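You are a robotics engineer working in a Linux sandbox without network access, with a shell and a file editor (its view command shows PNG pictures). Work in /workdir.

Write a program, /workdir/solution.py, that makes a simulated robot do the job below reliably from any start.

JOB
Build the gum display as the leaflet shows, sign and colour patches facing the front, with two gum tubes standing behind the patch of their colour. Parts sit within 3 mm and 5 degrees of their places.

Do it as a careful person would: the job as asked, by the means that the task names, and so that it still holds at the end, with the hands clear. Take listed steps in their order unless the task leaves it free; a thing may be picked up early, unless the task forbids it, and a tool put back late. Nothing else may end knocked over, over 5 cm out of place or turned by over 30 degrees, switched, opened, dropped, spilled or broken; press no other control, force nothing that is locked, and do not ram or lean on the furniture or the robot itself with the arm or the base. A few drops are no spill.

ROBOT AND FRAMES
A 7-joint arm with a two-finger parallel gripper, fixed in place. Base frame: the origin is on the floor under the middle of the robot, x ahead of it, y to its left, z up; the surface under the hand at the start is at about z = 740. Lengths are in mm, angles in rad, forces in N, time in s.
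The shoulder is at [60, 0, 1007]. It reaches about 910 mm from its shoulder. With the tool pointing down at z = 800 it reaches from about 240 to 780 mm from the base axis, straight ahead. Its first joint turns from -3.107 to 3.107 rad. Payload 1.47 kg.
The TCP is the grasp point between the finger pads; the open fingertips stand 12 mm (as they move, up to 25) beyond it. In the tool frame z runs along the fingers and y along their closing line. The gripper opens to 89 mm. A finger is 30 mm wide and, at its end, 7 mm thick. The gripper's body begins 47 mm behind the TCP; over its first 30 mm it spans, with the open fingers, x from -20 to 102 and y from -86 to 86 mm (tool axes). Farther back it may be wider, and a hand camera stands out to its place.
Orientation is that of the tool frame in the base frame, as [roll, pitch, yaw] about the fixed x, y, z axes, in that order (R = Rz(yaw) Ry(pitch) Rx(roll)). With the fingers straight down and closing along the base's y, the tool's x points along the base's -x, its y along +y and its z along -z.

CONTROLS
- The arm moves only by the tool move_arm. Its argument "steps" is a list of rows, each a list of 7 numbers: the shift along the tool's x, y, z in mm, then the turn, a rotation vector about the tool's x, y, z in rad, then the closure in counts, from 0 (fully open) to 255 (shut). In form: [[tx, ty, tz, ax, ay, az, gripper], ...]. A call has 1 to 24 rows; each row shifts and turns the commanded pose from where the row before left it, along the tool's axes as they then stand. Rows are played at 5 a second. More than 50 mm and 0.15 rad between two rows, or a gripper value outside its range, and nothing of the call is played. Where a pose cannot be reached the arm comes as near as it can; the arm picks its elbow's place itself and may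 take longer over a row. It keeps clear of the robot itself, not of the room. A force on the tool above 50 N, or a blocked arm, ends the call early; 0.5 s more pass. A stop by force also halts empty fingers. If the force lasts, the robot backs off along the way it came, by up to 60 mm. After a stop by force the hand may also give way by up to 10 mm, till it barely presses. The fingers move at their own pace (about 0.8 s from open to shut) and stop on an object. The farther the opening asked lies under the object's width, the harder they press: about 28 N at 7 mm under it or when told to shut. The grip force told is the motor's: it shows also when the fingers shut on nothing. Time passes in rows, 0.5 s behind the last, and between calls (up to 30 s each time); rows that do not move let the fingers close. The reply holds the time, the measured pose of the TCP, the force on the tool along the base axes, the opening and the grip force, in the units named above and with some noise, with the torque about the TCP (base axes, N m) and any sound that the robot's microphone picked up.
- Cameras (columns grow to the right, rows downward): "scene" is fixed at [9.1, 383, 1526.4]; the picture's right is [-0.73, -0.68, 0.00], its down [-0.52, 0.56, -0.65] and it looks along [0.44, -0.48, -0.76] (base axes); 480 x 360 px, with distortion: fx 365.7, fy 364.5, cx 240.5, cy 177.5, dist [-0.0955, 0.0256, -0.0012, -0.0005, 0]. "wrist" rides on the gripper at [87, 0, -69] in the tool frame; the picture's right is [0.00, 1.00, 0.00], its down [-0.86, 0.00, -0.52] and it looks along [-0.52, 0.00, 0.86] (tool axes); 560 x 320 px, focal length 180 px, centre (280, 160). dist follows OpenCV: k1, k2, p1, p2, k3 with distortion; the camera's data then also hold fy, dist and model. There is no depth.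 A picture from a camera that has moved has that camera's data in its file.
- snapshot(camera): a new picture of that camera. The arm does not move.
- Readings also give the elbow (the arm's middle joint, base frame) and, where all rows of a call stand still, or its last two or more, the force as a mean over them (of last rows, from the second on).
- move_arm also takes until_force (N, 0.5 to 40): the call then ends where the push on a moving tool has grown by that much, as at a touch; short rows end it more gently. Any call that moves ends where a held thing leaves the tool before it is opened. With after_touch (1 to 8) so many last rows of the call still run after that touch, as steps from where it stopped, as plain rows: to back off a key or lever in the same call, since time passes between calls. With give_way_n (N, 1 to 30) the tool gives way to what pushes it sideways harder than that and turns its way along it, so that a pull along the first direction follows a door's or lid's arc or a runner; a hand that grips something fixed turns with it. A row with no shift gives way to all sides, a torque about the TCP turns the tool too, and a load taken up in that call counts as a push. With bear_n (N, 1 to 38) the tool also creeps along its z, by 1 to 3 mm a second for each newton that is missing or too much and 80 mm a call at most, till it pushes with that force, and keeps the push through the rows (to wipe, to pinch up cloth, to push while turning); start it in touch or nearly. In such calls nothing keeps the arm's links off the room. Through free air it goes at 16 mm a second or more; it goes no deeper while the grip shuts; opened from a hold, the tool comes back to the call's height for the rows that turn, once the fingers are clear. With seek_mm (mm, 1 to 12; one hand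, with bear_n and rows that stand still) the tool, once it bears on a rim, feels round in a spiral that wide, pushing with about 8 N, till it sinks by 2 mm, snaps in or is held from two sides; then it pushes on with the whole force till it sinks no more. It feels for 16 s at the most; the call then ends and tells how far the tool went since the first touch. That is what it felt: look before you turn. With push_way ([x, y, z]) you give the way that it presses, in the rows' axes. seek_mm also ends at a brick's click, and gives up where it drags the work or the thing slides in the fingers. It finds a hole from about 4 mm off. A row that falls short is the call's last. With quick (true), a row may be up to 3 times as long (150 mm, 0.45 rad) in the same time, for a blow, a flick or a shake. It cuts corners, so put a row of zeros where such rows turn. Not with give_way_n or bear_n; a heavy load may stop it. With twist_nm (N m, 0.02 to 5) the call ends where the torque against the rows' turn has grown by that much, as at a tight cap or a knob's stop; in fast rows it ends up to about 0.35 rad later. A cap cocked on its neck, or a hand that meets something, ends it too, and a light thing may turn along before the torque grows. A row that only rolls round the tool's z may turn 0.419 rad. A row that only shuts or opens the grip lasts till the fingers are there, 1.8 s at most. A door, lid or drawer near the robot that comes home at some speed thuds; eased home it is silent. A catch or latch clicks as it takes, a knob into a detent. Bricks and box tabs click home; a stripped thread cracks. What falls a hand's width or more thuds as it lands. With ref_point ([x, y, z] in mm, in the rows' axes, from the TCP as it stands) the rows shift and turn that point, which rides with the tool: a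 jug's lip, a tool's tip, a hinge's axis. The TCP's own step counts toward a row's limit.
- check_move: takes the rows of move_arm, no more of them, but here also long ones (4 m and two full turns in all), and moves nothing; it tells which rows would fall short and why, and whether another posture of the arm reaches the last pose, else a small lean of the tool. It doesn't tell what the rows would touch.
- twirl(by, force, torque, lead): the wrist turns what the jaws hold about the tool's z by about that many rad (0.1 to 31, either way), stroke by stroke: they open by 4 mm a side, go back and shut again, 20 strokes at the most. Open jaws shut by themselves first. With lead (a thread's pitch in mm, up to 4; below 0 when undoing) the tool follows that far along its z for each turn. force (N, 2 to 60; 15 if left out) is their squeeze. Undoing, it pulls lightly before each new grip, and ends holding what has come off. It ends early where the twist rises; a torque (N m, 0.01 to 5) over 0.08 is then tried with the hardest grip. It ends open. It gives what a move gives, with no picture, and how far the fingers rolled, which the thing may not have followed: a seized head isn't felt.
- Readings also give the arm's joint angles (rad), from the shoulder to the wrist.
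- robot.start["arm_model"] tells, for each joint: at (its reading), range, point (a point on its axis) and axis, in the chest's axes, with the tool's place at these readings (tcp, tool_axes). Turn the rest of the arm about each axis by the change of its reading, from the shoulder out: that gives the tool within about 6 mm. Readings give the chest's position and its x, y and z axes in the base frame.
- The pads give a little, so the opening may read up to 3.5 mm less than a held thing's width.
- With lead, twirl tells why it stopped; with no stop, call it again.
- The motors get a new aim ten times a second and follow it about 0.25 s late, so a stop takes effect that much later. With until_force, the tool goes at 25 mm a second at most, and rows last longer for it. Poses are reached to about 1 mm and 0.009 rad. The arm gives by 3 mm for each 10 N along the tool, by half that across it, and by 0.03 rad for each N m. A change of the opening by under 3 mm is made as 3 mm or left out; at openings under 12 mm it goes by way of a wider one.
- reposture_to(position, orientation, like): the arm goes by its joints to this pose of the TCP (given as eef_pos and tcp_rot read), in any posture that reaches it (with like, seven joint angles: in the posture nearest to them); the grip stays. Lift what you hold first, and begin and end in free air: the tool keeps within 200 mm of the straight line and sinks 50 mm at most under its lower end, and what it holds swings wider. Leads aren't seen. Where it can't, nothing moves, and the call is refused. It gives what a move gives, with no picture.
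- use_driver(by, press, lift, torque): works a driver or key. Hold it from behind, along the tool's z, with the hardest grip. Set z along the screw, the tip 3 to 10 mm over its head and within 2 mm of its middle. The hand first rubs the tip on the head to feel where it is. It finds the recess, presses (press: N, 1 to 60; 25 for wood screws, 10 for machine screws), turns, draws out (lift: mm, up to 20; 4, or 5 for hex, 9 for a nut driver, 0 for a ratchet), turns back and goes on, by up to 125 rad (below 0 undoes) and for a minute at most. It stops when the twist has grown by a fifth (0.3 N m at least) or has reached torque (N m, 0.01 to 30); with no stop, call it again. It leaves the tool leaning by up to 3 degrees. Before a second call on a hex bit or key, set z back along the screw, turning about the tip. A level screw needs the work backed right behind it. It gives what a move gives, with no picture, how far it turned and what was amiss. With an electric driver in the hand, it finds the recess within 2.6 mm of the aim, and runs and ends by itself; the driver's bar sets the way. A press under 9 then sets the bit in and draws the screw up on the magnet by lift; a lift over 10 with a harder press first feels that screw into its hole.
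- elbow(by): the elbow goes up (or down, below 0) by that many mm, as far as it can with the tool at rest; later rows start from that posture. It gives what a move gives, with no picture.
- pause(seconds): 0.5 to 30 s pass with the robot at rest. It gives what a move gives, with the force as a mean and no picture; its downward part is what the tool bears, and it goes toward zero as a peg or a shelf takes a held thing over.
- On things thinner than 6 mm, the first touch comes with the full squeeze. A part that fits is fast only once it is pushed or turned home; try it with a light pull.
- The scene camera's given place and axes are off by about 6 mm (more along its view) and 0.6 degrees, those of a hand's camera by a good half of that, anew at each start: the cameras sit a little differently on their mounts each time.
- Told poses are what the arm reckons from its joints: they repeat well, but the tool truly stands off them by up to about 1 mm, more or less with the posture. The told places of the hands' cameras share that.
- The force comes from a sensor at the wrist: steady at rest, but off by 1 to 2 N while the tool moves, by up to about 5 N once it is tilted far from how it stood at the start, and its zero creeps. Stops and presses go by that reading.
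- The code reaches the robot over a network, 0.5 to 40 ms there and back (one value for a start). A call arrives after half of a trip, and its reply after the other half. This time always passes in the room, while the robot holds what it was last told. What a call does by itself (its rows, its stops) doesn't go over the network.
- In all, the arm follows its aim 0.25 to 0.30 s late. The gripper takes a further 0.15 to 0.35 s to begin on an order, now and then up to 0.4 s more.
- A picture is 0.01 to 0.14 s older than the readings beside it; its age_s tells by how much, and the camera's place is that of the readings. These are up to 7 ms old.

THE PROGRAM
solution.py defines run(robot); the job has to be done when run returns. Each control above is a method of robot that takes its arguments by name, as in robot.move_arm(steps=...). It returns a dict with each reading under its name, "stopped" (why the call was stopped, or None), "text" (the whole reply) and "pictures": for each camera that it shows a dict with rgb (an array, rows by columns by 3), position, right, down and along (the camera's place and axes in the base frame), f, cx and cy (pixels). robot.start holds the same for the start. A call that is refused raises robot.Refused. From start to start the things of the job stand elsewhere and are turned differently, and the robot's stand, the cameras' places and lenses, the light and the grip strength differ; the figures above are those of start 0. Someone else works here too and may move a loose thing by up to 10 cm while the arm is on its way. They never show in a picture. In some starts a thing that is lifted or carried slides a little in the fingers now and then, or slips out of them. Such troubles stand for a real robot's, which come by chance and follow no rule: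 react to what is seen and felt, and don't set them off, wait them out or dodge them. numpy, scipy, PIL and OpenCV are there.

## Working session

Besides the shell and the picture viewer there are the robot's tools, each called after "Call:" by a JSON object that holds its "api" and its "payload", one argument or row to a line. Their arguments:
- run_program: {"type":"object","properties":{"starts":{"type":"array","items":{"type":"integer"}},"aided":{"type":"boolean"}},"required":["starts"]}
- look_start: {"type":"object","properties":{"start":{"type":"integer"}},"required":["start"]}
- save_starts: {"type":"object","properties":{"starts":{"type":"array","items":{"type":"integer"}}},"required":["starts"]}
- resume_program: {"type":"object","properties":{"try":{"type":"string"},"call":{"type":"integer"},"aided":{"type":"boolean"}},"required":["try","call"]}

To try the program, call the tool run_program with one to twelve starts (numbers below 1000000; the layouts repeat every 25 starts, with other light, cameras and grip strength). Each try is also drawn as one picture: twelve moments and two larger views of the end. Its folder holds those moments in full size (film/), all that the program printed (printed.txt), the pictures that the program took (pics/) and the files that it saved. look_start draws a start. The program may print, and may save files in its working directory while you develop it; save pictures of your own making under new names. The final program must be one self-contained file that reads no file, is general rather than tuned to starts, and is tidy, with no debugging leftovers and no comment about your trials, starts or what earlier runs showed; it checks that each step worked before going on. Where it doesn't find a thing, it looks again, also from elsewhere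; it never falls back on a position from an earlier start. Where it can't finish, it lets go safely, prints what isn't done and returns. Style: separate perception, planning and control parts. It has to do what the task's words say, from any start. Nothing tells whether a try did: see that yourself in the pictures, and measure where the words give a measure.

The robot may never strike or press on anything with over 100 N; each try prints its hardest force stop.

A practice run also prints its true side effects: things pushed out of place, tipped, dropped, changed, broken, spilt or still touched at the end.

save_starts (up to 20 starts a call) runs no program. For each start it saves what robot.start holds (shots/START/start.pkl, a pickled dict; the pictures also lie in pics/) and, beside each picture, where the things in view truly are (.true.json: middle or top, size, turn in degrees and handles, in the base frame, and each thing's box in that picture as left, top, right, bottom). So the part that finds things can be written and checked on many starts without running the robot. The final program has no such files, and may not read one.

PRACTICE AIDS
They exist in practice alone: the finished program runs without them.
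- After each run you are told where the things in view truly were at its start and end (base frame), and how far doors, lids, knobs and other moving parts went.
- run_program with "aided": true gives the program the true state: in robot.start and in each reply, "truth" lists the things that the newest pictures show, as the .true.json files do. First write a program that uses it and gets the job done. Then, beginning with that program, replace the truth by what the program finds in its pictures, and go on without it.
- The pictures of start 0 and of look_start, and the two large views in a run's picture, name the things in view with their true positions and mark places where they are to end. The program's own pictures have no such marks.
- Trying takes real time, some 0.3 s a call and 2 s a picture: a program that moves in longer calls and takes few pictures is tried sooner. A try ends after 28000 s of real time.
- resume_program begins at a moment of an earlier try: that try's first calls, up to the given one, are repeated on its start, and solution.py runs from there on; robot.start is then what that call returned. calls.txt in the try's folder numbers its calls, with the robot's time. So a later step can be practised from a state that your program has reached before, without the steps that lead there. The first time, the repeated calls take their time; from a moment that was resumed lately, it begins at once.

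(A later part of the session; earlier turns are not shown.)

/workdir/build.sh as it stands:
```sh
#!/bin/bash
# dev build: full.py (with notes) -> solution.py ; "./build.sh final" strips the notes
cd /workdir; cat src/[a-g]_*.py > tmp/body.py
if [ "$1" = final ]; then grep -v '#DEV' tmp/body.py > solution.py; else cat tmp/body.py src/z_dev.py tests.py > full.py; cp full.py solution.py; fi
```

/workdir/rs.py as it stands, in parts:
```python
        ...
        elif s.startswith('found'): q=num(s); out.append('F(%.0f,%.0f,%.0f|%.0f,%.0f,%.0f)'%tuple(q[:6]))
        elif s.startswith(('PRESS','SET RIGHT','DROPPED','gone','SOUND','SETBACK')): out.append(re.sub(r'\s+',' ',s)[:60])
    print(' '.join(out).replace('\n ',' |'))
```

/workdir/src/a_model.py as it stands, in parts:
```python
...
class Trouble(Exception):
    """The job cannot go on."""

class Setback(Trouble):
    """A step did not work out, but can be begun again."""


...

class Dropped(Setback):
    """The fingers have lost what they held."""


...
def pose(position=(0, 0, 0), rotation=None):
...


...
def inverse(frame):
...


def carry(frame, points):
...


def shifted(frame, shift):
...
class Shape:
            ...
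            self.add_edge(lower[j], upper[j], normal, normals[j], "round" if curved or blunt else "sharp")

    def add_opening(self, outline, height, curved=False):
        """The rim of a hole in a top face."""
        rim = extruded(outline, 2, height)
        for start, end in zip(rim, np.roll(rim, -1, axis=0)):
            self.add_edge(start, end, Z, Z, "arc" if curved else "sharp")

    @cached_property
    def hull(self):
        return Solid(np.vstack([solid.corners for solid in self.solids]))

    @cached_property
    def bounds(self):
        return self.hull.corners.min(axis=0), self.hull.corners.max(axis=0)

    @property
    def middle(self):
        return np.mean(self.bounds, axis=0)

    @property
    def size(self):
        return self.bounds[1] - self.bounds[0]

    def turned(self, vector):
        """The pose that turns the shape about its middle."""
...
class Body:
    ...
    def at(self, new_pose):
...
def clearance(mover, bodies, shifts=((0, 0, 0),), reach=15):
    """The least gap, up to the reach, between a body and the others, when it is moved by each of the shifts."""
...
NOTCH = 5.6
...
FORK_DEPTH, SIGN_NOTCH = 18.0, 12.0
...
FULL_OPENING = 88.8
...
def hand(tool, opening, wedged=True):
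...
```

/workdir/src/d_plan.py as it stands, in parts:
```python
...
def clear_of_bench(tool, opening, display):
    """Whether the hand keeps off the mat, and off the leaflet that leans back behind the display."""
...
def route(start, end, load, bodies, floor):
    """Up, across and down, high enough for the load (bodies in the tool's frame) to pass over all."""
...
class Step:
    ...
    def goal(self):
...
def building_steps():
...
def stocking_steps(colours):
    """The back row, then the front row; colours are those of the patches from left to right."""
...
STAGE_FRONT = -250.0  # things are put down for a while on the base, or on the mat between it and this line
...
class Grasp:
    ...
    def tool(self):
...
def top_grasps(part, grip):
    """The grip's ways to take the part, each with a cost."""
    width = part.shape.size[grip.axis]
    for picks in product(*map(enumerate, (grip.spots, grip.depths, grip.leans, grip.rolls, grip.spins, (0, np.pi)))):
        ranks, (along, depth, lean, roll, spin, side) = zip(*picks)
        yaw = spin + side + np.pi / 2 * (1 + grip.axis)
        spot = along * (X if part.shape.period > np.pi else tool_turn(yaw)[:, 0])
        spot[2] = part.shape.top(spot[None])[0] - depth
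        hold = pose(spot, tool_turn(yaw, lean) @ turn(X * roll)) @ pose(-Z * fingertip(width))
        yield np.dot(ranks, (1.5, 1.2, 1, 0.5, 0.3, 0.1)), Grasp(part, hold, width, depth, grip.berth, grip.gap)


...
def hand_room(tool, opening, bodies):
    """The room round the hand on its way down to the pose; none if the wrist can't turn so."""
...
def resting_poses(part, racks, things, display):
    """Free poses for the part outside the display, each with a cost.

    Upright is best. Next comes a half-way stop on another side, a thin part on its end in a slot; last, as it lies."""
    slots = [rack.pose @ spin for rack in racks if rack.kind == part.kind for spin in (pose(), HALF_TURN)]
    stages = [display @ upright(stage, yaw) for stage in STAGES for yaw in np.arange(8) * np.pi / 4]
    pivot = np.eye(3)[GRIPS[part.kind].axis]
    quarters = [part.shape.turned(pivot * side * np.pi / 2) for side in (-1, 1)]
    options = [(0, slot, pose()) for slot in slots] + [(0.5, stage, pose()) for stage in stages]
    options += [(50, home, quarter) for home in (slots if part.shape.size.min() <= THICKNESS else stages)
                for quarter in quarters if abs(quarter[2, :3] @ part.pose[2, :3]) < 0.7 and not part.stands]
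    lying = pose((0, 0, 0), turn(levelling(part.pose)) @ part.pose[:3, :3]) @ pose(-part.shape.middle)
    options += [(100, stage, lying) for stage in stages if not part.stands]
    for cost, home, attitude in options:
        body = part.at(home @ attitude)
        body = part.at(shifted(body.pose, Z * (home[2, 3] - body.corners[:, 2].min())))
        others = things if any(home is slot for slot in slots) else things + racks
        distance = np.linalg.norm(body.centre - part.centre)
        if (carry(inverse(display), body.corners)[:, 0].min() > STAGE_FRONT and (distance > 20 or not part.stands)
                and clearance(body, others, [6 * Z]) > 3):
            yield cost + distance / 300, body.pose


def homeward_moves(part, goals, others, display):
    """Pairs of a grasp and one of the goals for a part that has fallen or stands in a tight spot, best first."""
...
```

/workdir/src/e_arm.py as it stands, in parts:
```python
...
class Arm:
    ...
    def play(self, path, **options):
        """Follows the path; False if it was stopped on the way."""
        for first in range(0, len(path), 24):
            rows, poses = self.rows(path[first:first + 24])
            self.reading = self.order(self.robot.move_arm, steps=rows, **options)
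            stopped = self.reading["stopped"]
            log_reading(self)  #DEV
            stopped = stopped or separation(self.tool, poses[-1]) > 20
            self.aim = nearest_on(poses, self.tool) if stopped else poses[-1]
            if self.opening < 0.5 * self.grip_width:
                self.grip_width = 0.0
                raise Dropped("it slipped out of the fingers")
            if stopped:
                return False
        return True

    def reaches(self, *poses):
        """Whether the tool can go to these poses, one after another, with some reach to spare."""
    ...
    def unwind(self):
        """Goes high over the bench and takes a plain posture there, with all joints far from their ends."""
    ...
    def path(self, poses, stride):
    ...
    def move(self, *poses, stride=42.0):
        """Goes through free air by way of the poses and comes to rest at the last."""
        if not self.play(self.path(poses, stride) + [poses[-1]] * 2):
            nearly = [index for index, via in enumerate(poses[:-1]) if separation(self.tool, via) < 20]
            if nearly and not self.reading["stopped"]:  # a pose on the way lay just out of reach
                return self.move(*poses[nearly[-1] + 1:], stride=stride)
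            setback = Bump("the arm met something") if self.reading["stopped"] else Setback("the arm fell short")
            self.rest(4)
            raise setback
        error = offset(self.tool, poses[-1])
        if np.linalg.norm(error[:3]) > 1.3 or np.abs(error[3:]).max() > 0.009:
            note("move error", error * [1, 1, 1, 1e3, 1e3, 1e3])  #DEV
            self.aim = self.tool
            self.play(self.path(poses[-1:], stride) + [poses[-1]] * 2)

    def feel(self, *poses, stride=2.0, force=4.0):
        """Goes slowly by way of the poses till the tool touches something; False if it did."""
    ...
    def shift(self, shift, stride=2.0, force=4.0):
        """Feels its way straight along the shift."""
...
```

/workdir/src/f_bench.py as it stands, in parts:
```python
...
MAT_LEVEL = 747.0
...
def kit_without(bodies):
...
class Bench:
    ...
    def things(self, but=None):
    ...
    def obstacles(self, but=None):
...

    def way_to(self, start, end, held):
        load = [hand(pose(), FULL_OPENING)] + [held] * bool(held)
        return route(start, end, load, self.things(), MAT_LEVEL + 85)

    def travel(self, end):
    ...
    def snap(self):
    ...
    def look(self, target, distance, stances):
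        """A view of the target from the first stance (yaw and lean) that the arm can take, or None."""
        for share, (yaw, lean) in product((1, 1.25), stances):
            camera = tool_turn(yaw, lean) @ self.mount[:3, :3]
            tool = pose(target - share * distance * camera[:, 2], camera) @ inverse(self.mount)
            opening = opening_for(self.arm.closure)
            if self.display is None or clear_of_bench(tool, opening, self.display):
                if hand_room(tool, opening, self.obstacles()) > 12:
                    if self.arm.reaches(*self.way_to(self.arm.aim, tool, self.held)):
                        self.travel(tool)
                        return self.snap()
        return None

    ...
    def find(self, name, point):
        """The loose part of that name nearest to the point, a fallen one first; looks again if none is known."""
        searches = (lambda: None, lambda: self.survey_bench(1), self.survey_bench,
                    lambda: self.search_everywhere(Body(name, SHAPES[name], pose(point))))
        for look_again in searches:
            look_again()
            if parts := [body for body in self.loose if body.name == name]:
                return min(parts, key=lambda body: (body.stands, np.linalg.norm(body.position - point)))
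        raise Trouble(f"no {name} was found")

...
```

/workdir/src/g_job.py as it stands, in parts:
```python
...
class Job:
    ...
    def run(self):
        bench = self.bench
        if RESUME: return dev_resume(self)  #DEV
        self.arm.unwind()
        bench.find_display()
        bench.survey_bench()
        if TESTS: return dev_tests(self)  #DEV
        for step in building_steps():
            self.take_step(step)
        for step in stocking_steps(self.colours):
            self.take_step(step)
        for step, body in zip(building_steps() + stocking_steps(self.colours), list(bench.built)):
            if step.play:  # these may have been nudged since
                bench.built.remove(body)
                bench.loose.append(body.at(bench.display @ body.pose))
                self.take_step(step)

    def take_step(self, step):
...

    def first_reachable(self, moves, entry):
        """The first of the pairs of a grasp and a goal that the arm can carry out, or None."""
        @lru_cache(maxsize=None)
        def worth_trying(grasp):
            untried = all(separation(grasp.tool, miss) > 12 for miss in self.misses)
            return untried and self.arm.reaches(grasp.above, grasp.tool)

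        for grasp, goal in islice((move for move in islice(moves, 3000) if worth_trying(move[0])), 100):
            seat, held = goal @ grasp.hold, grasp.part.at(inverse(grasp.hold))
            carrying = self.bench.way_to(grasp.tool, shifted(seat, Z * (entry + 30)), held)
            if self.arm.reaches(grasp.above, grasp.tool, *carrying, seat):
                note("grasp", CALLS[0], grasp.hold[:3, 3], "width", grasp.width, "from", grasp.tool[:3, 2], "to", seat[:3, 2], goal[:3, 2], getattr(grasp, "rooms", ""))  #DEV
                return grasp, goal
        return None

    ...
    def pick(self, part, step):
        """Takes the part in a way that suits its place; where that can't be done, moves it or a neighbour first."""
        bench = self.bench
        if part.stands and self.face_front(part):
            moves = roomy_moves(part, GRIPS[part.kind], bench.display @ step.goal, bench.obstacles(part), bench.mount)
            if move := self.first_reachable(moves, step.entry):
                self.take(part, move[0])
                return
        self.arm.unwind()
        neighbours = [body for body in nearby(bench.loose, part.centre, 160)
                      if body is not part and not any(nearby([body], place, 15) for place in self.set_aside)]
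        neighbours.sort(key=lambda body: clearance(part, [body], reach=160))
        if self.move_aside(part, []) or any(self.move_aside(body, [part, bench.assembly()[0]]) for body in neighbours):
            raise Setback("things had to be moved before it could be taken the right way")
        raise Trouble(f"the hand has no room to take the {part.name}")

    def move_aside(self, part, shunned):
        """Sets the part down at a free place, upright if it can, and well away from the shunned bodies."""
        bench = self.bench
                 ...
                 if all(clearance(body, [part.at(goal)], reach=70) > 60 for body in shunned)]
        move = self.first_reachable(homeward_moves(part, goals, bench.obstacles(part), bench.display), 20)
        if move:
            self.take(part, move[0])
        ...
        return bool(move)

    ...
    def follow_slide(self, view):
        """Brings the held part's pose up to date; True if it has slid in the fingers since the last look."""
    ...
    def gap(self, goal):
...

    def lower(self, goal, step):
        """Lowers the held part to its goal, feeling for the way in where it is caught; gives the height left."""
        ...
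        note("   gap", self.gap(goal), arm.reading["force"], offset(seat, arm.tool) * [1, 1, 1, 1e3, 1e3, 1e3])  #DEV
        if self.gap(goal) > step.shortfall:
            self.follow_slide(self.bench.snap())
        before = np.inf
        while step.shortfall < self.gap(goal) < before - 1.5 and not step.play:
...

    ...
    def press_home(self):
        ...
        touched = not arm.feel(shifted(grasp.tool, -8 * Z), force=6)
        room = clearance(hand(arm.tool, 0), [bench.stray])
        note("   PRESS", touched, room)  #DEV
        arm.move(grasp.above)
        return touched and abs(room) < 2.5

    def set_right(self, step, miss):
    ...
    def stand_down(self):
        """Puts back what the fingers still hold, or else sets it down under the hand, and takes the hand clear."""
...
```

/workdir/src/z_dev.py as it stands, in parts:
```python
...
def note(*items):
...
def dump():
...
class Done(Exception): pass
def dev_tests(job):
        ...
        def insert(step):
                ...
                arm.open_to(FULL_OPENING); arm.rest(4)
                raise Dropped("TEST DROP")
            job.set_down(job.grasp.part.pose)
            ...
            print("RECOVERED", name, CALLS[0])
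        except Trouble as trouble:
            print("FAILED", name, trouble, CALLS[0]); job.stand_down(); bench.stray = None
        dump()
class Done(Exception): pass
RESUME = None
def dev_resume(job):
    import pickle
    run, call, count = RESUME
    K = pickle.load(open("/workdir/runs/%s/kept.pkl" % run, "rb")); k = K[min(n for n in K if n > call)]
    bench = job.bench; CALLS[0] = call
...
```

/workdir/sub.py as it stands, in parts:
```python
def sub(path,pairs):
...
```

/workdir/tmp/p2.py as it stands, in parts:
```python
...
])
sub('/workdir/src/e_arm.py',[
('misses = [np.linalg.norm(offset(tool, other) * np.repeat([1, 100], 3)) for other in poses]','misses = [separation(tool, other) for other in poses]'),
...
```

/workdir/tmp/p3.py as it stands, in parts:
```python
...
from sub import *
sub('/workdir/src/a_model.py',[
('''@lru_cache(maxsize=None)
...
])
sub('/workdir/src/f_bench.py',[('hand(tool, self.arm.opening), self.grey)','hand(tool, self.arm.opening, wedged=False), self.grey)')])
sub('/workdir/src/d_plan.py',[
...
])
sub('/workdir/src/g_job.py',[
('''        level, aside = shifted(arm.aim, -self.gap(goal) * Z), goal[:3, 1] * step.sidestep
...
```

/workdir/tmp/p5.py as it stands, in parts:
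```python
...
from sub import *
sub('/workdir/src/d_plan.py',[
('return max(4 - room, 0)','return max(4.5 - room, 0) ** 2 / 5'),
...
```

View /workdir/tmp/a.png

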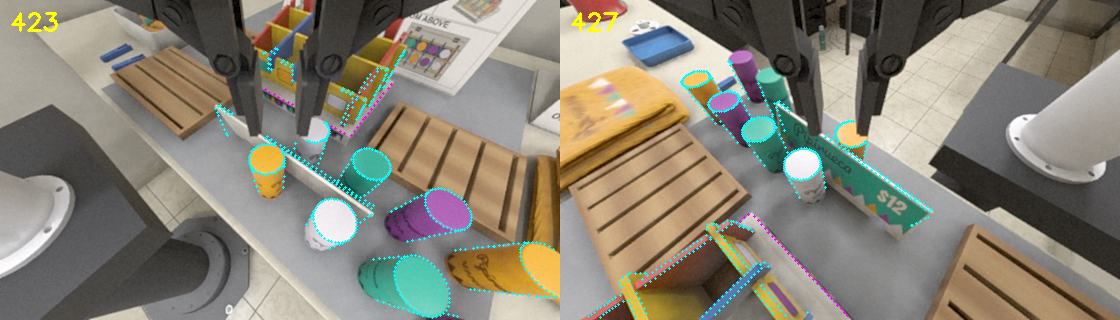

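```bash
cd /workdir && cat sub.py && cat > tmp/e1.py <<'E'
import sys; sys.path.insert(0,'/workdir')
from sub import *
sub('src/a_model.py',[('''class Dropped(Setback):
    """The fingers have lost what they held."""
''','''class OutOfReach(Setback):
    """The arm has fallen short of a pose."""
'''),('''class Setback(Trouble):''','''class Missing(Trouble):
    """A part is nowhere to be found."""


class Setback(Trouble):''')])
sub('src/e_arm.py',[('raise Dropped("it slipped','raise Setback("it slipped'),('else Setback("the arm fell short")','else OutOfReach("the arm fell short")')])
sub('src/z_dev.py',[('raise Dropped("TEST DROP")','arm.grip_width = 0.0; raise Setback("TEST DROP")')])
sub('src/d_plan.py',[('''    @property
    def body(self):''','''    @cached_property
    def body(self):'''),
('''        ranks, (along, depth, lean, roll, spin, side) = zip(*picks)
''','''        ranks, (along, depth, lean, roll, spin, side) = zip(*picks)
        if roll and depth < width / 2 * abs(roll) + 4:
            continue
'''),
('''        distance = np.linalg.norm(body.centre - part.centre)
        if (carry(inverse(display), body.corners)[:, 0].min() > STAGE_FRONT and (distance > 20 or not part.stands)
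                and clearance(body, others, [6 * Z]) > 3):
            yield cost + distance / 300, body.pose
''','''        distance = np.linalg.norm(body.centre - part.centre)
        if carry(inverse(display), body.corners)[:, 0].min() > STAGE_FRONT and (distance > 20 or not part.stands):
            if clearance(body, others, [6 * Z]) > 3:
                yield cost + distance / 300 + (30 - clearance(body, others, [30 * Z], 30)) / 15, body.pose
''')])
sub('src/f_bench.py',[('''    def way_to(self, start, end, held):
        load = [hand(pose(), FULL_OPENING)] + [held] * bool(held)
        return route(start, end, load, self.things(), MAT_LEVEL + 85)
''','''    def way_to(self, start, end, held, but=None):
        load = [hand(pose(), FULL_OPENING)] + [held] * bool(held)
        return route(start, end, load, self.things(but), MAT_LEVEL + 85)
'''),
('''            if self.display is None or clear_of_bench(tool, opening, self.display):
                if hand_room(tool, opening, self.obstacles()) > 12:
                    if self.arm.reaches(*self.way_to(self.arm.aim, tool, self.held)):
                        self.travel(tool)
                        return self.snap()
''','''            if ((self.display is None or clear_of_bench(tool, opening, self.display))
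                    and hand_room(tool, opening, self.obstacles()) > 12
                    and self.arm.reaches(*self.way_to(self.arm.aim, tool, self.held))):
                with suppress(OutOfReach):
                    self.travel(tool)
                    return self.snap()
                self.arm.unwind()
'''),
('raise Trouble(f"no {name} was found")','raise Missing(f"no {name} was found")')])
sub('src/g_job.py',[('''        for step in stocking_steps(self.colours):
            self.take_step(step)
        for step, body in zip(building_steps() + stocking_steps(self.colours), list(bench.built)):
            if step.play:  # these may have been nudged since
                bench.built.remove(body)
                bench.loose.append(body.at(bench.display @ body.pose))
                self.take_step(step)
''','''        stocking = stocking_steps(self.colours)
        for step in stocking:
            try:
                self.take_step(step)
            except Missing as missing:
                print(f"{step.name}: {missing}")
        for step in stocking:  # a tube may have been nudged while its neighbours went in
            if step.body in bench.built:
                bench.built.remove(step.body)
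                bench.loose.append(step.body.at(bench.display @ step.goal))
                self.take_step(step)
'''),
('def first_reachable(self, moves, entry):','def first_reachable(self, part, moves, entry):'),
('shifted(seat, Z * (entry + 30)), held)','shifted(seat, Z * (entry + 30)), held, but=part)'),
('self.first_reachable(moves, step.entry)','self.first_reachable(part, moves, step.entry)'),
('self.first_reachable(homeward_moves(','self.first_reachable(part, homeward_moves('),
('''    def lower(self, goal, step):''','''    def find_notches(self, along):
        """Tries a plate that has come to rest early a little to either side, in case its notches have missed."""
        arm = self.arm
        raised = shifted(arm.aim, 3 * Z)
        for side in (1.6, -1.6, 3.2, -3.2, 0):
            arm.shift(Z * (raised[2, 3] - arm.aim[2, 3]), force=15)
            arm.feel(shifted(raised, side * along), stride=1)
            sank = arm.shift(-8 * Z, 1)
            note("   NOTCH", side, sank, arm.tool[:3, 3] - raised[:3, 3])  #DEV
            if sank:
                arm.shift(-SIGN_NOTCH * Z, force=8)
                return

    def lower(self, goal, step):'''),
('''        if self.gap(goal) > step.shortfall:
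            self.follow_slide(self.bench.snap())
''','''        if step.shortfall > SIGN_NOTCH and self.gap(goal) > SIGN_NOTCH - 3 and not step.play:
            self.find_notches(goal[:3, 1])
        if self.gap(goal) > step.shortfall:
            self.follow_slide(self.bench.snap())
'''),
('''        room = clearance(hand(arm.tool, 0), [bench.stray])
        note("   PRESS", touched, room)  #DEV
        arm.move(grasp.above)
        return touched and abs(room) < 2.5
''','''        excess = clearance(hand(arm.tool, 0), [bench.stray], reach=60)
        note("   PRESS", touched, excess)  #DEV
        arm.move(grasp.above)
        if touched and excess > 2.5:
            bench.stray = bench.stray.at(shifted(bench.stray.pose, excess * Z))
        return touched and abs(excess) < 2.5
'''),
('''    except Trouble as trouble:
        print(f"Not finished: {trouble}. Not in place: {', '.join(kit_without(job.bench.built))}.")
    finally:
        dump()  #DEV
        job.stand_down()
        dump()  #DEV
''','''    except Trouble as trouble:
        print(f"Stopped: {trouble}.")
    finally:
        dump()  #DEV
        job.stand_down()
        dump()  #DEV
        left = kit_without(job.bench.built)
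        print(f"Not in place: {', '.join(left)}." if left else "The display is built and stocked.")
''')])
E
python tmp/e1.py; sed -i 's/if step.shortfall > SIGN_NOTCH and self.gap(goal) > SIGN_NOTCH - 3 and not step.play:/if step.body.kind == "sign" and step.entry > FORK_DEPTH and self.gap(goal) > SIGN_NOTCH - 3:/' src/g_job.py; sed -i "s/'PRESS','SET RIGHT'/'NOTCH','PRESS','SET RIGHT'/" rs.py
echo 'TESTS = []
RESUME=("038_start119", 382, 2)' > tests.py; ./build.sh; python -c "import solution"
```

```text
def sub(path,pairs):
    s=open(path).read()
    for a,b in pairs:
        assert s.count(a)==1,(path,a,s.count(a))
        s=s.replace(a,b)
    open(path,'w').write(s)
def between(path,start,end,new):
    s=open(path).read()
    assert s.count(start)==1,(start,s.count(start))
    i=s.index(start); j=s.index(end,i+1) if end else len(s)
    open(path,'w').write(s[:i]+new+s[j:])
```

Call:
{"api": "resume_program", "payload": {
  "try": "038_start119",
  "call": 382,
  "aided": true
}}

```text
start 119: the program ran to its end; ended at 622 s after 99 calls; force stops 0; side effects: none; picture: runs/039_start119/film.png
truly, at the start (base frame, mm): side panel middle [719.0, 175.0, 802.0], turned -45.0 degrees; side panel middle [800.0, 94.0, 802.0], turned -45.0 degrees; step block middle [409.0, 457.0, 763.0], turned -45.0 degrees; low wall middle [299.0, 309.0, 776.0], turned -45.0 degrees; medium wall middle [353.0, 363.0, 785.0], turned -45.0 degrees; tall wall middle [326.0, 336.0, 790.0], turned -45.0 degrees; lane divider middle [692.0, 202.0, 777.0], turned -45.0 degrees; lane divider middle [746.0, 148.0, 777.0], turned -45.0 degrees; lane divider middle [773.0, 121.0, 777.0], turned -45.0 degrees; sign post middle [435.0, 541.0, 820.0], turned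 -45.0 degrees; sign post middle [491.0, 484.0, 820.0], turned -45.0 degrees; header sign middle [380.0, 390.0, 789.0], turned -45.0 degrees; teal gum tube middle [605.0, 113.0, 787.0], turned -10.0 degrees; teal gum tube middle [605.0, 17.0, 787.0], turned -61.0 degrees; orange gum tube middle [708.0, 36.0, 787.0], turned 34.0 degrees; orange gum tube middle [509.0, 113.0, 787.0], turned -95.0 degrees
truly, at the end (base frame, mm): side panel middle [661.0, 250.0, 806.0], turned -45.0 degrees; side panel middle [527.0, 384.0, 806.0], turned -45.0 degrees; step block middle [611.0, 335.0, 785.0], turned -45.0 degrees; low wall middle [560.0, 283.0, 794.0], turned -45.0 degrees; medium wall middle [594.0, 317.0, 803.0], turned -45.0 degrees; tall wall middle [628.0, 351.0, 808.0], turned -45.0 degrees; lane divider middle [561.0, 350.0, 825.0], turned -45.0 degrees; lane divider middle [594.0, 317.0, 825.0], turned -45.0 degrees; lane divider middle [627.0, 283.0, 825.0], turned -45.0 degrees; sign post middle [595.0, 425.0, 824.0], turned -44.0 degrees; sign post middle [701.0, 319.0, 824.0], turned -46.0 degrees; header sign middle [647.0, 372.0, 898.0], turned -45.0 degrees; teal gum tube middle [561.0, 385.0, 837.0], turned 67.0 degrees; teal gum tube middle [605.0, 17.0, 787.0], turned -61.0 degrees; orange gum tube middle [708.0, 36.0, 787.0], turned 34.0 degrees; orange gum tube middle [509.0, 113.0, 787.0], turned -95.0 degrees
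Not in place: orange gum tube, purple gum tube, white gum tube, teal gum tube, orange gum tube, purple gum tube, white gum tube.
```

```bash
cd /workdir && grep -v -e guess -e fallen runs/039_start119/log.txt | cut -c1-200 | head -34
```

```text
===== header sign [76.  0. 91.] call 382
   snap 386
sign green [0.74] [0.99]
grasp 424 [ 0.    7.24 61.4 ] width 3.0 from [ 0.21 -0.21 -0.96] to [ 0.21 -0.21 -0.96] [0. 0. 1.] [15. 15.]
   snap 426
   see header sign [0.44 0.58 0.   0.31 0.04 0.29] 0.83 149 149 [0.67 0.99 0.99]
   at grasp [-0.27 -0.32  0.03  0.38 -0.02  5.22]
   closed 3.2 24.9 [-0.7, -0.3, -0.1]
   snap 430
   held [ 0.   -0.34  0.    0.39 -0.    1.47] 0.75 138
   snap 435
   slide 0.75 0.71 0.1
   display [ 0.19 -0.57  0.  ] -5.3 0.91 457
   held [-0.    0.13  0.   -0.15  0.   -1.39] 0.75 138
   stopped: 438 stopped in row 17: touch [643.8 375.8 932.3] [0.1, 0.6, 0.6] 3.2
   gap 11.91 [0.1, 0.6, 0.6] [  3.83  -0.38 -11.29   6.51   0.05   5.92]
   NOTCH 1.6 True [-0.9   1.46 -8.67]
   opened 13.0 12.8 [ 0.69  0.85 -0.03  0.96 -0.29  1.31  1.53]
   snap 451
   display [1.07 0.43 0.  ] 2.69 0.93 541
   placed [ 0.41  0.29  0.   -0.09  1.91 -5.87] 0.83 27 [0.75 0.95 0.9 ]
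===== teal gum tube [24.   71.25 28.  ] call 451
grasp 453 [-7.2  -6.71 79.88] width 34.6 from [ 0.2   0.04 -0.98] to [ 0.01  0.2  -0.98] [0. 0. 1.] [9.13 3.84]
   snap 455
   see teal gum tube [ 0.67 -0.02 -0.01 -0.16  0.39  0.  ] 0.92 42 44 [0.94 0.91 0.93]
   see teal gum tube [ 1.3  -0.21 -0.01 -0.35  0.95 -0.  ] 0.89 53 55 [0.96 0.82 0.95]
   see orange gum tube [ 0.67  0.18 -0.02 -0.51 -0.46  0.  ] 0.82 51 59 [0.79 0.89 0.85]
   see purple gum tube [ 0.97  0.   -0.02 -1.14  0.6  -0.  ] 0.9 61 66 [0.89 0.94 0.91]
   see white gum tube [-0.08 -0.07 -0.    0.1   0.06 -0.  ] 0.59 20 23 [0.33 0.9  0.84]
   see orange gum tube [ 1.62 -0.46  0.   -0.35  0.47 -0.  ] 0.86 52 57 [0.94 0.83 0.9 ]
   see purple gum tube [ 0.73  0.22 -0.01 -0.46  0.36 -0.  ] 0.89 42 45 [0.86 0.89 0.91]
   see white gum tube [ 0.89 -0.1   0.    0.12  0.11 -0.  ] 0.81 18 18 [0.67 0.94 0.95]
   at grasp [-0.55 -0.34  0.11 -2.23 -0.79  4.1 ]
   closed 34.9 28.2 [0.0, 0.2, 0.3]
```

```bash
cd /workdir && echo 'TESTS = []' > tests.py && ./build.sh && mkdir -p tmp/src_039 && cp src/* tmp/src_039/
```

```text
(no output)
```

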